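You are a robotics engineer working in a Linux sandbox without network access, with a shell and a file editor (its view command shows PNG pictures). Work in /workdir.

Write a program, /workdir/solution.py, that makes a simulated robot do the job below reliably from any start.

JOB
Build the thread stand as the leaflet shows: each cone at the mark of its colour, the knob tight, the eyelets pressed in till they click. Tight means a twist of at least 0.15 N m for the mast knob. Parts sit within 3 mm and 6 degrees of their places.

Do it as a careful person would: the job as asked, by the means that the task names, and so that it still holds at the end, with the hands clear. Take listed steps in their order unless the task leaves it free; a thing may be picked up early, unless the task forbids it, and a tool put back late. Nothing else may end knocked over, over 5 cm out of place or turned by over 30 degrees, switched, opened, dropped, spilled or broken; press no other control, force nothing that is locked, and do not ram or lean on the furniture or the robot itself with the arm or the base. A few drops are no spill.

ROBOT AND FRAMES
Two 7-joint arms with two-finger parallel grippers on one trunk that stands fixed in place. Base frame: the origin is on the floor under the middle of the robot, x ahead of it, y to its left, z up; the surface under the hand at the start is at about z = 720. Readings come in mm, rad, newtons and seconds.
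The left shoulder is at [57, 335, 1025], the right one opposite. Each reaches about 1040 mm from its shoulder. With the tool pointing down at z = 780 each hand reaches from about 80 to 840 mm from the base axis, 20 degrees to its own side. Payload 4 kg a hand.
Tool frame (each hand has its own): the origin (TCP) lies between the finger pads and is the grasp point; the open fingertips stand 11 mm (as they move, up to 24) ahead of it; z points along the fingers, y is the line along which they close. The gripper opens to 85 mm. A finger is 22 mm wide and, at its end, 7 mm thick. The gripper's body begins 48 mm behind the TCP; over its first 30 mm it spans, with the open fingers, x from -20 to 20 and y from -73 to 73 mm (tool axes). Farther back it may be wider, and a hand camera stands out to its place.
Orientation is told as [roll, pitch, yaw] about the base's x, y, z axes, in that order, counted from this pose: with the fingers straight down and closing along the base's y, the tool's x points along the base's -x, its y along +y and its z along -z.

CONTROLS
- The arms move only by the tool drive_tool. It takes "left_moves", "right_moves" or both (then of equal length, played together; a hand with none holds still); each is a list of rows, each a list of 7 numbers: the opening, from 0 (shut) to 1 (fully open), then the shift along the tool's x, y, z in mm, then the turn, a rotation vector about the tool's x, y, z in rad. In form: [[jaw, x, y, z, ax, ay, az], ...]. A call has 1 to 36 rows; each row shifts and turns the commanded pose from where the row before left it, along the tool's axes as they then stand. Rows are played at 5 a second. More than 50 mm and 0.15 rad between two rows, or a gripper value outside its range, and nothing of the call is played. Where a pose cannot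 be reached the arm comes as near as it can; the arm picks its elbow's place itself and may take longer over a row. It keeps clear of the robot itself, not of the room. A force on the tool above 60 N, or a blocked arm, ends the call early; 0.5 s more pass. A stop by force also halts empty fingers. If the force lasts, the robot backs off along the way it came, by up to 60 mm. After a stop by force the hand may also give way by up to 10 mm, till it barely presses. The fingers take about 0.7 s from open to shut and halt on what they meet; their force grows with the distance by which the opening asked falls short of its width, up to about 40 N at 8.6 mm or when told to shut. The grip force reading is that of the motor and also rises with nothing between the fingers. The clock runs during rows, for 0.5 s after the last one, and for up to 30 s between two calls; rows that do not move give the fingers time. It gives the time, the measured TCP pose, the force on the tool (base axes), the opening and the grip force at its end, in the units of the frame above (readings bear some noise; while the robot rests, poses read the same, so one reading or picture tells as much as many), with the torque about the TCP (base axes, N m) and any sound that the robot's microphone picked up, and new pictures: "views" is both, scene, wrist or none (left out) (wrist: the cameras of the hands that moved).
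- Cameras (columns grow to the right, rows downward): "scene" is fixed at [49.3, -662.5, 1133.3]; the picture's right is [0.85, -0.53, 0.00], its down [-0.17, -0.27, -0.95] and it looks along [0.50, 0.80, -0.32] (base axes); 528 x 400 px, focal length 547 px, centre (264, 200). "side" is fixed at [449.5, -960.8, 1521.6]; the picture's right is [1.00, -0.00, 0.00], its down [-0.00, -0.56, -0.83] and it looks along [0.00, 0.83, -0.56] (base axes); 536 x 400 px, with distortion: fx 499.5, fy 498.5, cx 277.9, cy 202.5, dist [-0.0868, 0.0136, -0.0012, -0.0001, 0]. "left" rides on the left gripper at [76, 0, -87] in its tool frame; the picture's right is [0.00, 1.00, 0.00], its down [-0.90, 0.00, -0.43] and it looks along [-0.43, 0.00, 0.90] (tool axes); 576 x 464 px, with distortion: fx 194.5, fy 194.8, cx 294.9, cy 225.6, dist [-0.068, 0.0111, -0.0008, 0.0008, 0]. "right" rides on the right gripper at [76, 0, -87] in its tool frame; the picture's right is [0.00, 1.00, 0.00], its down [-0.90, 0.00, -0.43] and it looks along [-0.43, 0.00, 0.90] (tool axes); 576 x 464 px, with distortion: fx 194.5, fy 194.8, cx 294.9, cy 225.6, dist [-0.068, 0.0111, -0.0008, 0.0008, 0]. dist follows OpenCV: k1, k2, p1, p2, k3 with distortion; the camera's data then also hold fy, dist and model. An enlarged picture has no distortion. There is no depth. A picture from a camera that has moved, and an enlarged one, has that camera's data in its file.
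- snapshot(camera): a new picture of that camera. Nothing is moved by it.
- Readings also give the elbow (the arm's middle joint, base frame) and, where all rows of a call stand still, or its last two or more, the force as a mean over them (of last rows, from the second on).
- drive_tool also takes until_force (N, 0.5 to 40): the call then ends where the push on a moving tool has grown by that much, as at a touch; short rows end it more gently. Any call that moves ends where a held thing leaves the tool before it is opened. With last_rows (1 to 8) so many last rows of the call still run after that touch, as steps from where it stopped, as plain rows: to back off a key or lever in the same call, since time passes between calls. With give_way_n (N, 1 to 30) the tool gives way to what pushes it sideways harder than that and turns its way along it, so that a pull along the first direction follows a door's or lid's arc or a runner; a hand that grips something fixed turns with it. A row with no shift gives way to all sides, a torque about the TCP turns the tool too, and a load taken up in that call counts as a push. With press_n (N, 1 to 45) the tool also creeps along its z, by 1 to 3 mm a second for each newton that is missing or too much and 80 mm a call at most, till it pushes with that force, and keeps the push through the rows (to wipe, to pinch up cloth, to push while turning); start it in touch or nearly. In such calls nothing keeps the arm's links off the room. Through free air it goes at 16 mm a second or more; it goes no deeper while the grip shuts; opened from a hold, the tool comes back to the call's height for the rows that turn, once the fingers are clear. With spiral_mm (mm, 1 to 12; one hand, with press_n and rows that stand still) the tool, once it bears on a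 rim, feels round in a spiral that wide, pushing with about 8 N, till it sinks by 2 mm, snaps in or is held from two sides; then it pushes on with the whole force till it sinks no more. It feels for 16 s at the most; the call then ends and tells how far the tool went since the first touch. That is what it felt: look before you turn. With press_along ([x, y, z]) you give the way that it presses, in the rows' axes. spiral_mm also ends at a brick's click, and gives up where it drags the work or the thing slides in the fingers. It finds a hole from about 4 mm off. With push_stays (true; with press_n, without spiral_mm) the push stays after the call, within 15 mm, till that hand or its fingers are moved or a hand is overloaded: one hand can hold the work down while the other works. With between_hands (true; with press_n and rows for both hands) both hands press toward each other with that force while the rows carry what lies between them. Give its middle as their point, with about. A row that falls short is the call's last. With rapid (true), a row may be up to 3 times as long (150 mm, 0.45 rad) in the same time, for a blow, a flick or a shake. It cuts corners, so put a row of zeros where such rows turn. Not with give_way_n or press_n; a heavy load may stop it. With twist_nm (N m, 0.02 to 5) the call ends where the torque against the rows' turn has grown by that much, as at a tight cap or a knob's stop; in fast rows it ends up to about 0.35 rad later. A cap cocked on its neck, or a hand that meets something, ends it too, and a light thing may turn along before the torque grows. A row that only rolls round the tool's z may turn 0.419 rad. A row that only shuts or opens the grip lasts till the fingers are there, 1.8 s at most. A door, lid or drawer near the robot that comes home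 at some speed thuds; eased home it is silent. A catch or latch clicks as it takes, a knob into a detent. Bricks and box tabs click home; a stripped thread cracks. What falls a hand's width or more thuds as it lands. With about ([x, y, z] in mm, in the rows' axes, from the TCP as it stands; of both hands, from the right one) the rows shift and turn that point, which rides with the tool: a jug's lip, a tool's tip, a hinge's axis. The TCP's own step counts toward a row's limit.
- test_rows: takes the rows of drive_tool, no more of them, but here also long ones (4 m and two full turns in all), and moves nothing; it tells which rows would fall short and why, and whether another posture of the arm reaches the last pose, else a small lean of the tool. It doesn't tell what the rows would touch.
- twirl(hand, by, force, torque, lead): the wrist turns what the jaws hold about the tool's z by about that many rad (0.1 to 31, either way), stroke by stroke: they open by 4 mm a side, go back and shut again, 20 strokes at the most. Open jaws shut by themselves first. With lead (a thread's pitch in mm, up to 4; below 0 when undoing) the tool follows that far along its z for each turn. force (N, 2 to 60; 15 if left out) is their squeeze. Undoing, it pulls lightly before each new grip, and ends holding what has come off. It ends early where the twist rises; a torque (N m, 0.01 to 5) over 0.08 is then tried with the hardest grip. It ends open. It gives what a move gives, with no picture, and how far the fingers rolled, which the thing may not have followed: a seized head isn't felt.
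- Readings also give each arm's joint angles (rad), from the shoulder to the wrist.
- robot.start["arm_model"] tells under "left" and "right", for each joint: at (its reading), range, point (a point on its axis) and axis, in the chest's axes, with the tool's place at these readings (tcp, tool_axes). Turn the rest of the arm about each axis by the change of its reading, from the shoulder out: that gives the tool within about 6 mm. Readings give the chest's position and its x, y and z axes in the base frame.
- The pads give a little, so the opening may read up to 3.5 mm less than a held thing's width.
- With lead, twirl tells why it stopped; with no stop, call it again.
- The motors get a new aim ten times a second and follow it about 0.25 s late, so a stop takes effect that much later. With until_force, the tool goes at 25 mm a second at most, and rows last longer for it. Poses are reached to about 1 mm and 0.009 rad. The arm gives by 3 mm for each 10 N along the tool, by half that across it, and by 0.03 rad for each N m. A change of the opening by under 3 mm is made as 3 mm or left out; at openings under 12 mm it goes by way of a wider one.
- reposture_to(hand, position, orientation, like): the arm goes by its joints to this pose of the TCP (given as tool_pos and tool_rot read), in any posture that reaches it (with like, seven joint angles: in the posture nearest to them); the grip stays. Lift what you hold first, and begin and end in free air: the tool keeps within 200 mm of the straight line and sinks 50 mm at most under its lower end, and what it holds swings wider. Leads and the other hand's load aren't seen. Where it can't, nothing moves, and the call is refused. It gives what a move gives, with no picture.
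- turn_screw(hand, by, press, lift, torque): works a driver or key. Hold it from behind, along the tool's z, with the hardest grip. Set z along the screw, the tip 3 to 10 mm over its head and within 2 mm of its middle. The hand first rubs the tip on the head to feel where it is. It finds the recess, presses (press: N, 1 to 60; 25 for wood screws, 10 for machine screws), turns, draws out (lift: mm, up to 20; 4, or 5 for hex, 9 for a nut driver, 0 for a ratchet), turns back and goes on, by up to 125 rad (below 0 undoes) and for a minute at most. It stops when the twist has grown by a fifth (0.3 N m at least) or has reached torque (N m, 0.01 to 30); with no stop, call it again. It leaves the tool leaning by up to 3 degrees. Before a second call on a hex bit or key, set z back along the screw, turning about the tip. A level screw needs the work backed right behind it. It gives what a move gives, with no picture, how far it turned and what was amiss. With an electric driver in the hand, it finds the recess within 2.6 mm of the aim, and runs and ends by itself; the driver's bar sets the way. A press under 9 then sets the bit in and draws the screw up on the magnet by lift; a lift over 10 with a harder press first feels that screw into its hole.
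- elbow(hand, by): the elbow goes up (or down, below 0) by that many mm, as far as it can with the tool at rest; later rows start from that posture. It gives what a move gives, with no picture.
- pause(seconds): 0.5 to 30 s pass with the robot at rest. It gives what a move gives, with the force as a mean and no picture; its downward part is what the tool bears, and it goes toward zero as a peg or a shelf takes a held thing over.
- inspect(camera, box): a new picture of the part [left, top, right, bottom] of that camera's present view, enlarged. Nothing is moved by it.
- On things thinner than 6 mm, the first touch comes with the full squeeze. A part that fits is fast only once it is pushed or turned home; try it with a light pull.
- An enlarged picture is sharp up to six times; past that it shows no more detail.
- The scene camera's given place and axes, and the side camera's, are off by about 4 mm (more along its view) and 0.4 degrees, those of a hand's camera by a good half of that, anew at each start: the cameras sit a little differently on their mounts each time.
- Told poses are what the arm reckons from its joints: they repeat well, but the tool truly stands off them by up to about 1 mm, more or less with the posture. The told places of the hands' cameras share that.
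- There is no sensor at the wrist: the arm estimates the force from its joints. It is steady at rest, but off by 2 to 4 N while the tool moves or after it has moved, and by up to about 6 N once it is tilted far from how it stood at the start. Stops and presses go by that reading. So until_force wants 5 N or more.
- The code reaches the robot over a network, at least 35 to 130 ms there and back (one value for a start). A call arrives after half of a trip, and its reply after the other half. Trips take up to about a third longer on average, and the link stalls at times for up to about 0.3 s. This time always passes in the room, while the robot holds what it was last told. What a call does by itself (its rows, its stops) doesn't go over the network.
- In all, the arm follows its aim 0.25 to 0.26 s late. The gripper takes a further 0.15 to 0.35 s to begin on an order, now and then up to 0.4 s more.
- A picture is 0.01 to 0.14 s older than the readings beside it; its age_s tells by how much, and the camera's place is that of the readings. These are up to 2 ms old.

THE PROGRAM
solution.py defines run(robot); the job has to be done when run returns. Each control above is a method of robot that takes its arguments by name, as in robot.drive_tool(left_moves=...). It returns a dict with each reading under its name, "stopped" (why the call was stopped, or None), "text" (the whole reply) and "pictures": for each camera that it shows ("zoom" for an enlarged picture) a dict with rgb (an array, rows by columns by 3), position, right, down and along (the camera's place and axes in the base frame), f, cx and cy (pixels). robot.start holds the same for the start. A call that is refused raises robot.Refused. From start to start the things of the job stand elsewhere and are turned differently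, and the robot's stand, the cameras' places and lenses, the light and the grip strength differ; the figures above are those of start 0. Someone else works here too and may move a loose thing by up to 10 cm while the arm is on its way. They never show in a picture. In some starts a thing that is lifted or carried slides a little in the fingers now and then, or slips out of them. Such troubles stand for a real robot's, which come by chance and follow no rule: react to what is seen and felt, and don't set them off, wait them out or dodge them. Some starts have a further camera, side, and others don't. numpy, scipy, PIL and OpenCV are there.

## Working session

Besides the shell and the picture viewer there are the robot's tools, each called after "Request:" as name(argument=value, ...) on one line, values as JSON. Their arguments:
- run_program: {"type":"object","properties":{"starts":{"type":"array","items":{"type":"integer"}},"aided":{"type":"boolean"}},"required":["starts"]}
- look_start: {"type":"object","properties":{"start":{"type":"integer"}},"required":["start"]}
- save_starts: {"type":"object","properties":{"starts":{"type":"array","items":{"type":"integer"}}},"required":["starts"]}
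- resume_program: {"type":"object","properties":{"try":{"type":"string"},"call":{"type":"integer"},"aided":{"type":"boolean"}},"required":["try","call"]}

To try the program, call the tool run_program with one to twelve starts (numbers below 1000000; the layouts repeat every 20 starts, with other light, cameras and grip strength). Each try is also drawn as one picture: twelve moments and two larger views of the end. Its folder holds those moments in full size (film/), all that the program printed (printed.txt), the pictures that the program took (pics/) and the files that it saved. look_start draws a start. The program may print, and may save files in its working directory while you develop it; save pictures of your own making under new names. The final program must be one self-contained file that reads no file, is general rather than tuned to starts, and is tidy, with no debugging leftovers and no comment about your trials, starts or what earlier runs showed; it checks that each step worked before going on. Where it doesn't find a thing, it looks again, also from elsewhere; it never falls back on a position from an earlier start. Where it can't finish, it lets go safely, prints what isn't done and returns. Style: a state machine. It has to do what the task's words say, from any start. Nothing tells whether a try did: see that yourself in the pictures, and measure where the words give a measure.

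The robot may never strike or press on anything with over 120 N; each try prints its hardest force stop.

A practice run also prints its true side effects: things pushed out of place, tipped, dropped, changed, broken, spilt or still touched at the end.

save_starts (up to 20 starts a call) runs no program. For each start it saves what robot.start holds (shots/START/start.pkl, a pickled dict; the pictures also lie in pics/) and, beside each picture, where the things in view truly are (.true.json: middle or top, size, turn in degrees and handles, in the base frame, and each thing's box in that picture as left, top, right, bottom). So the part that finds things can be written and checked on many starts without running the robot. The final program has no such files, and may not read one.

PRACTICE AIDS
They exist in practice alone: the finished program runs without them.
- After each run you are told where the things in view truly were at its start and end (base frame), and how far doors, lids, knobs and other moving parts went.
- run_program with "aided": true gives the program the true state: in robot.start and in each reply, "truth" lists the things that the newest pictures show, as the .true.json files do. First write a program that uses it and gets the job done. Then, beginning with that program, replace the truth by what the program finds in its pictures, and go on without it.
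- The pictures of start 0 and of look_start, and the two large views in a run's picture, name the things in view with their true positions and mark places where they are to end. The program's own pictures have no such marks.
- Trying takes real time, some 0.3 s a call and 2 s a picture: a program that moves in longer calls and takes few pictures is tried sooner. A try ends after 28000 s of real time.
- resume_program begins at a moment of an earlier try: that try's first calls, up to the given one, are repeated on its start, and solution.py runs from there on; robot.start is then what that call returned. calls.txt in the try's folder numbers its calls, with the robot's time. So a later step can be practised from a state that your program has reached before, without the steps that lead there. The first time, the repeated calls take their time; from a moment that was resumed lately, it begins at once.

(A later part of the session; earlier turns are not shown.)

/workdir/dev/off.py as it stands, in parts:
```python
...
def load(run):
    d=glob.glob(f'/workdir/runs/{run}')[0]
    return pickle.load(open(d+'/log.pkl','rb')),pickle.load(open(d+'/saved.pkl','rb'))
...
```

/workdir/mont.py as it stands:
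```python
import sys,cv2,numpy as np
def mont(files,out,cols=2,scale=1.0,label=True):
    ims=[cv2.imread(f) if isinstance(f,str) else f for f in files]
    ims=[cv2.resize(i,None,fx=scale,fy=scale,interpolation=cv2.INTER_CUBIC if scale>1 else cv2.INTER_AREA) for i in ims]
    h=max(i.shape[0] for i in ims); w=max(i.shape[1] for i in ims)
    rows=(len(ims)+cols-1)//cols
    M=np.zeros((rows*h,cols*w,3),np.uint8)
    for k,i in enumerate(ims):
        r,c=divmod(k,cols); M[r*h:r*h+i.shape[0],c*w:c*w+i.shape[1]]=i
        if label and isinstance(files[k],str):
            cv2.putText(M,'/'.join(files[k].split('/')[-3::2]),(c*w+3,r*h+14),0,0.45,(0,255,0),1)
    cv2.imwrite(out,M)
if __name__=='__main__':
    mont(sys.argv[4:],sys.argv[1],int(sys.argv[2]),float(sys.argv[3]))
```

View /tmp/m1.png

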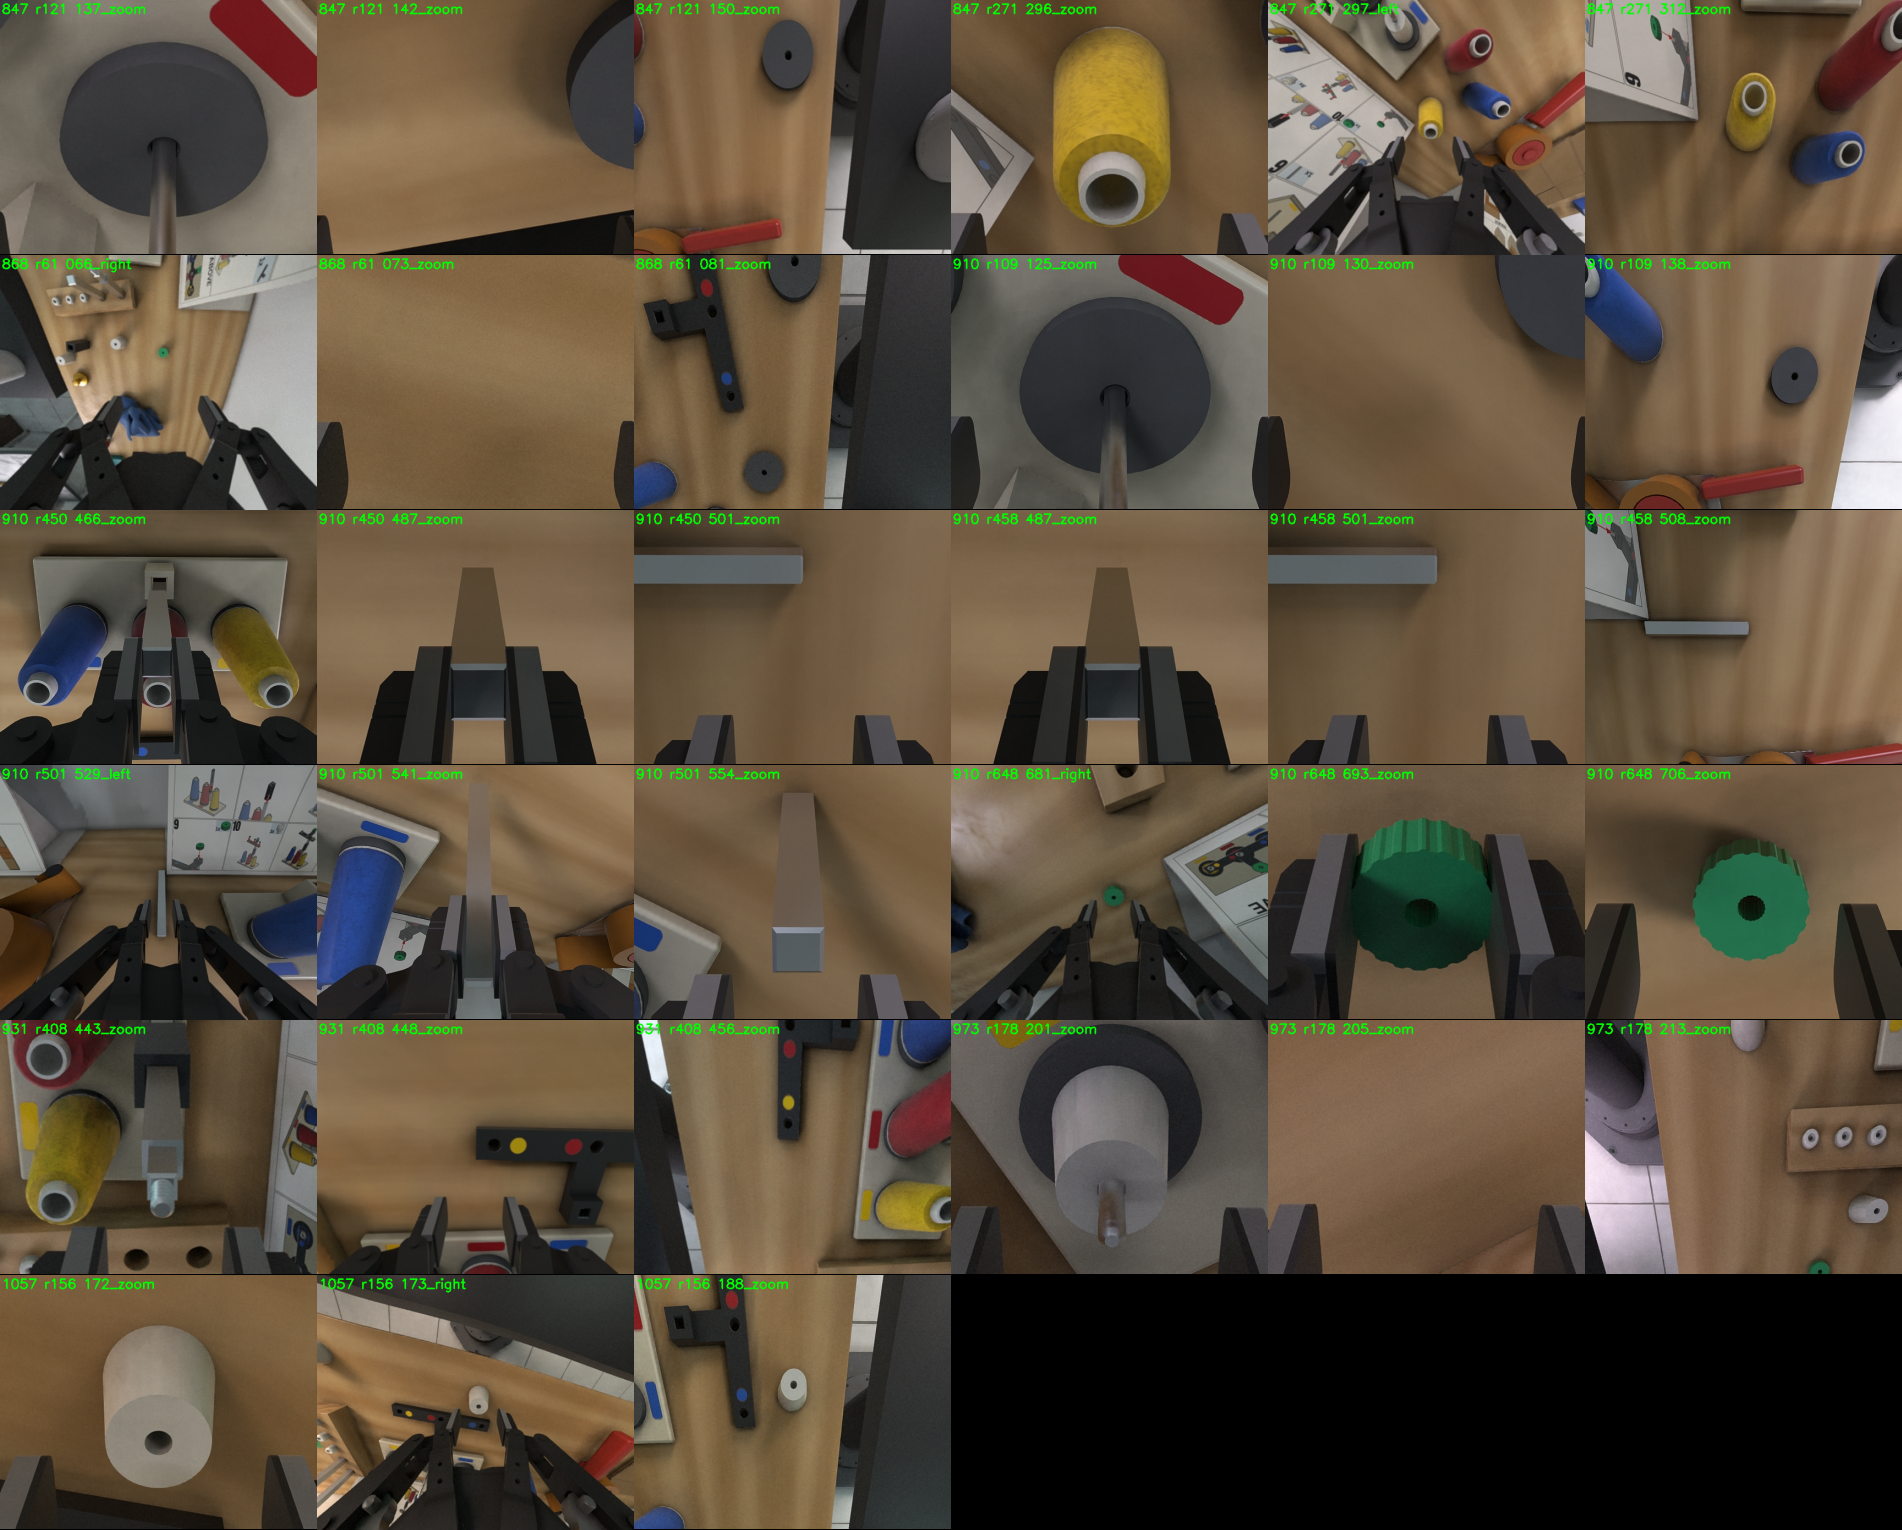

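View /tmp/m.png

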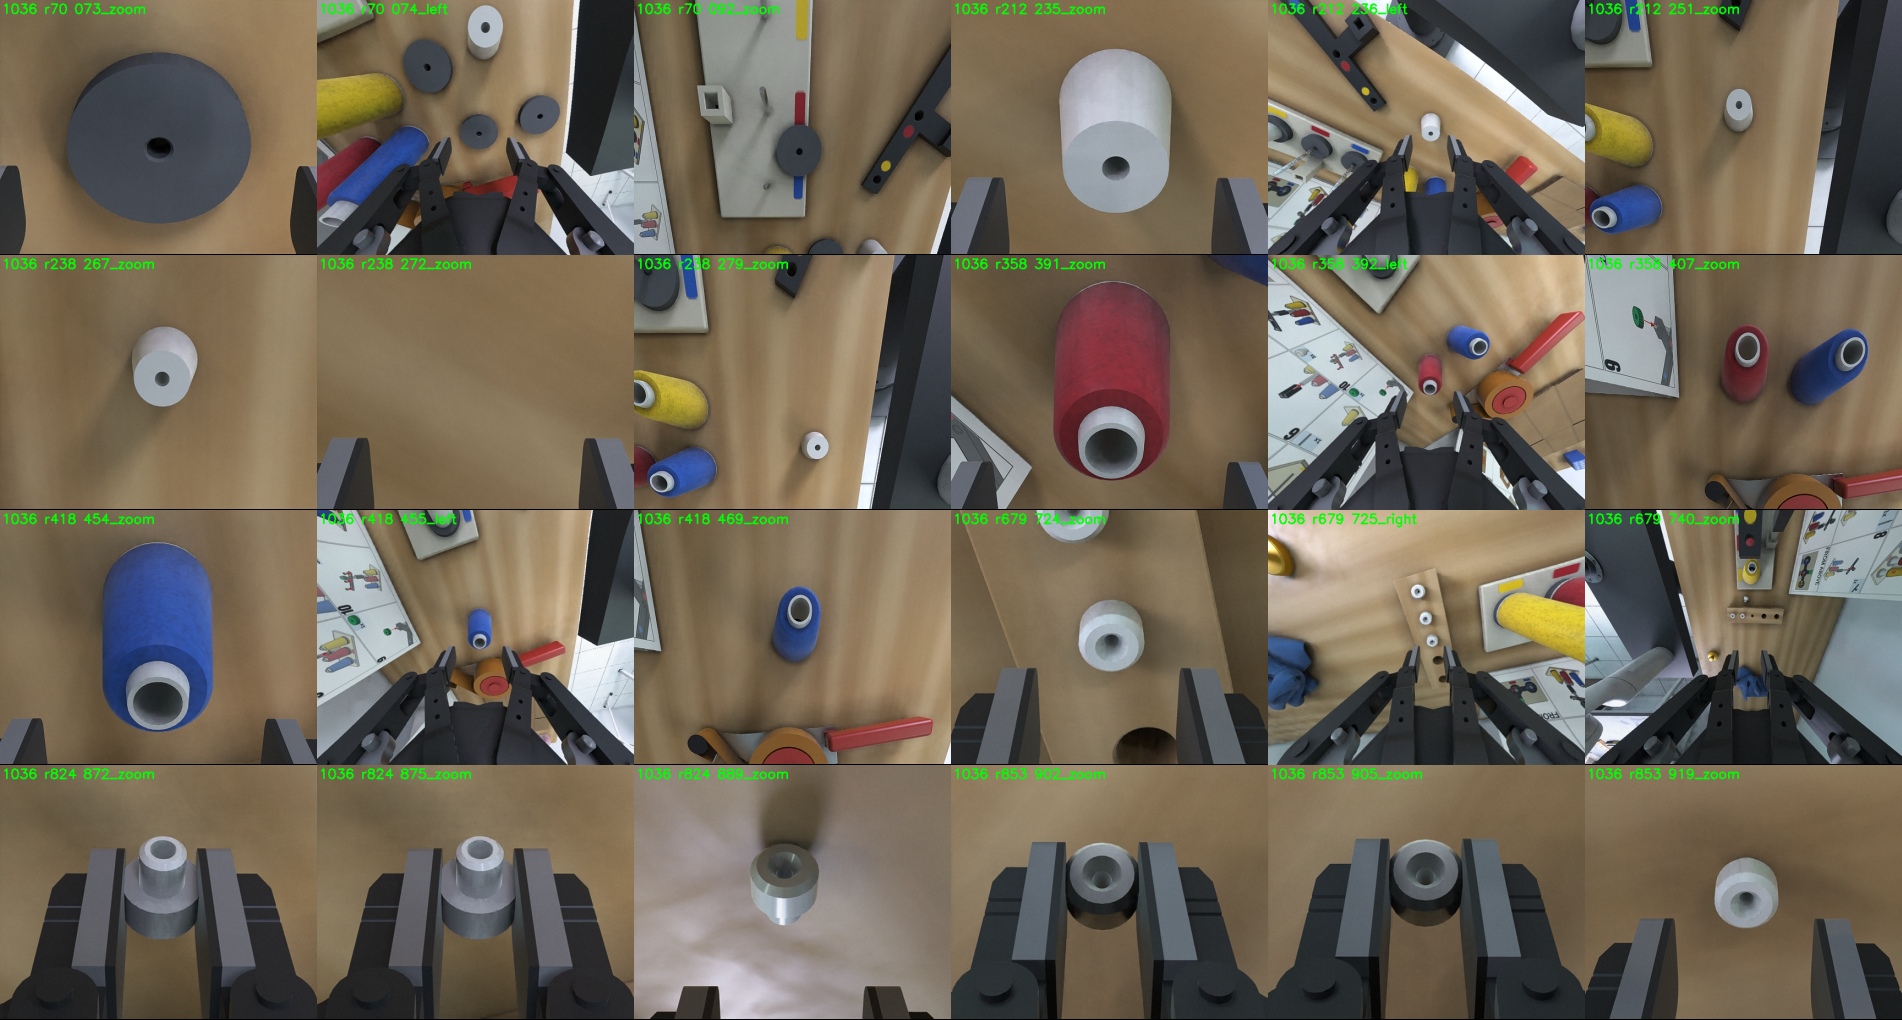

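```bash
cd /workdir; sed -n 405,452p runs/033_start910/calls.txt | awk '{printf "%s:%s:%s ", $1,$2,substr($4,1,1)}'; ls runs/033_start910/pics | grep png | sort -n | awk -F_ '$1>435 && $1<600' | tr '\n' ' '; python3 - <<'E'
import cv2,glob,json
from mont import mont
P=[p for p in sorted(glob.glob('runs/033_start910/pics/*.png'),key=lambda p:int(p.split('/')[-1].split('_')[0])) if 450<int(p.split('/')[-1].split('_')[0])<=501]
ims=[]
for f in P:
    im=cv2.imread(f); cv2.putText(im,f.split('/')[-1][:-4],(3,24),0,.8,(0,255,0),2); ims.append(im); print(f,json.load(open(f[:-3]+'json'))['position'])
mont(ims,'/tmp/m.png',3,1)
E
```

```text
405:615.8:d 406:616.8:p 407:619.6:d 408:620.6:p 409:623.0:d 410:624.0:p 411:626.1:d 412:627.1:p 413:628.4:d 414:629.5:p 415:629.5:i 416:629.6:i 417:630.4:d 418:631.4:p 419:631.5:i 420:631.5:i 421:633.1:d 422:634.2:p 423:634.9:d 424:636.0:p 425:636.7:d 426:637.7:p 427:638.5:d 428:639.5:p 429:640.2:d 430:641.3:p 431:644.3:d 432:645.4:p 433:647.7:d 434:648.8:p 435:650.9:d 436:651.9:p 437:653.3:d 438:654.0:d 439:659.9:d 440:661.0:p 441:661.0:i 442:662.6:d 443:663.7:p 444:664.8:d 445:666.0:d 446:667.1:d 447:668.2:d 448:669.8:d 449:675.8:d 450:676.8:r 451:678.0:d 452:682.3:d 436_zoom.png 437_zoom.png 440_zoom.png 441_zoom.png 444_zoom.png 445_zoom.png 461_zoom.png 462_zoom.png 465_zoom.png 466_zoom.png 487_zoom.png 501_zoom.png 508_zoom.png 512_zoom.png 515_zoom.png 518_zoom.png 521_zoom.png 524_zoom.png 528_zoom.png 529_left.png 541_zoom.png 554_zoom.png 555_left.png 566_zoom.png 567_zoom.png 577_zoom.png 582_zoom.png 583_right.png 594_zoom.png 595_zoom.png runs/033_start910/pics/461_zoom.png [740.9, 68.0, 1032.9]
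runs/033_start910/pics/462_zoom.png [740.9, 68.0, 1032.9]
runs/033_start910/pics/465_zoom.png [745.1, 68.1, 1035.0]
runs/033_start910/pics/466_zoom.png [745.1, 68.1, 1035.0]
runs/033_start910/pics/487_zoom.png [695.8, 287.2, 978.6]
runs/033_start910/pics/501_zoom.png [635.3, 213.3, 972.1]
```

View /tmp/m.png

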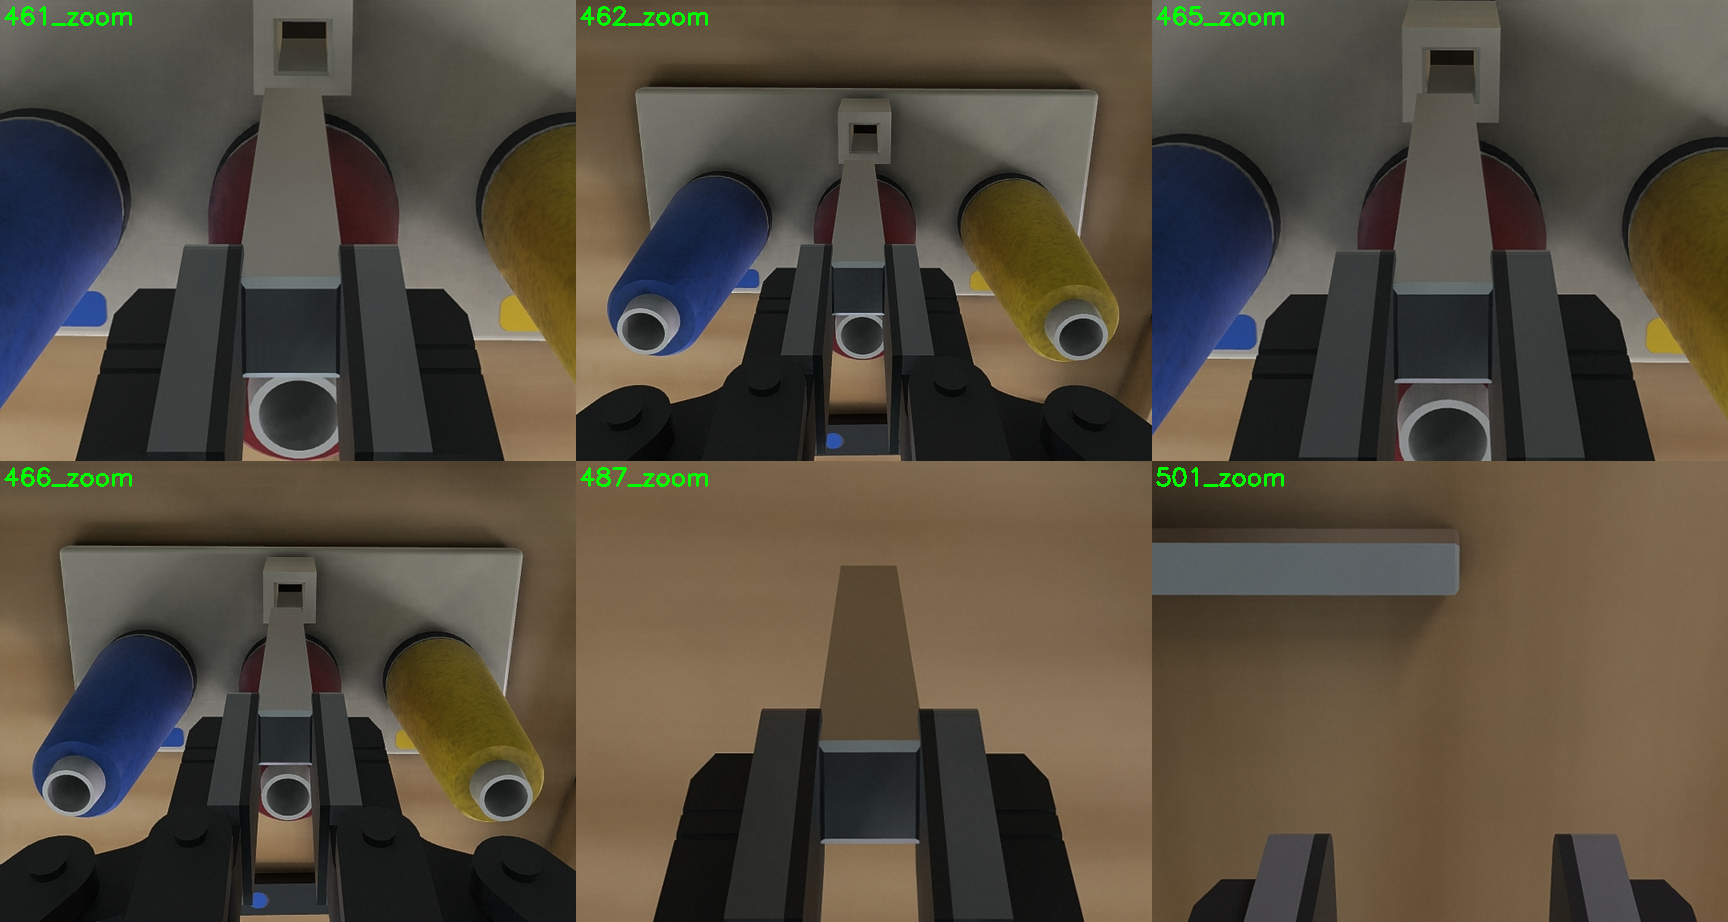

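```bash
cd /workdir && cmp solution.py dev/old/final_033.py && echo same && python3 -m py_compile solution.py && wc -l solution.py && grep -nE "open\(|pickle|imwrite|imread|np\.load|np\.save|truth|dbg|import " solution.py; ls -d */ | tail -20
```

```text
same
2254 solution.py
6:import functools
7:import heapq
8:import itertools
10:import cv2
11:import numpy as np
12:from scipy import ndimage
13:from scipy.spatial import ConvexHull, KDTree
14:from scipy.spatial.transform import Rotation
__pycache__/
dev/
pics/
runs/
shots/
start0/
```

```bash
cd /workdir && grep -nE "#" solution.py | head -80; echo ----; grep -niE "start [0-9]|trial|earlier run|debug|todo" solution.py
```

```text
31:# ---------------------------------------------------------------- poses
103:# ---------------------------------------------------------------- convex shapes
105:# The way in which red, green and blue change at the edge of a patch of each colour.
197:# ---------------------------------------------------------------- the parts
305:# The guide arm in the base's axes, as its weight makes the mast lean.
308:# The rack, about the foot of its first eyelet; x runs along it to the masts.
322:# The leaflet on its prop, about the middle of its foot.
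330:# The table with the wall behind it, about a point on its middle line.
338:# ---------------------------------------------------------------- pictures and model fits
549:# ---------------------------------------------------------------- the hands
808:# ---------------------------------------------------------------- finding things
1178:# ---------------------------------------------------------------- grips and routes
1185:# How far aside a part is offered at each try, in the direction that the camera judges worst.
1319:        # The wrist keeps off the trunk and the other arm, and can straighten on its way up.
1328:    # Points under a solid have passed it on their way down.
1377:    # A stop is a place, the wrist's winding and the tool's lean.
1415:# ---------------------------------------------------------------- the job
1459:    # Until the knob is tight, the guide arm sags on the mast.
1543:        # Why the job was given up, and the states that then end it, each taking over if the one before fails.
1571:    # -- getting to know the table
1649:    # -- fetching one part
1755:            # The hand may get only a part of the way; the next drag goes on from there.
1820:        # The fingers centre and square the part; along them it stays where it was.
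1834:            # From straight above, the guide arm would hide the mast.
1872:        # A pad is let go just over the plate, where the palm is still clear of the spindle.
1984:        # A steep lean may leave the arm in a posture that does not reach the stand.
2017:    # -- when something is amiss
2086:            # A part that is not needed yet is sought again when its turn comes.
2127:        # Right under where it was last known, it may lie in a way that the chart does not show.
2132:    # -- the end
2162:    # -- looking
2186:        # The hand stays over the part of the table that was surveyed.
2238:    # -- moving
----
529:        trial = take(values)
530:        return np.concatenate([e.misfit(trial) for e in sets])
1051:            trials = [slide_to_match(views, model, pose, 10 + kind.height / 6, solids) for pose in poses]
1052:            trials.sort(key=lambda trial: -trial[0] - 0.15 * self.has_room(kind, trial[1], solids))
1053:            return [pose for score, pose in trials[:4]]
1154:    trials = [slide_to_match(views, kind.model, guess.nudged(np.r_[0, 0, 0, UP * deg(yaw)]), radius, solids)
1156:    best = max(trials, key=lambda trial: trial[0])[1]
```

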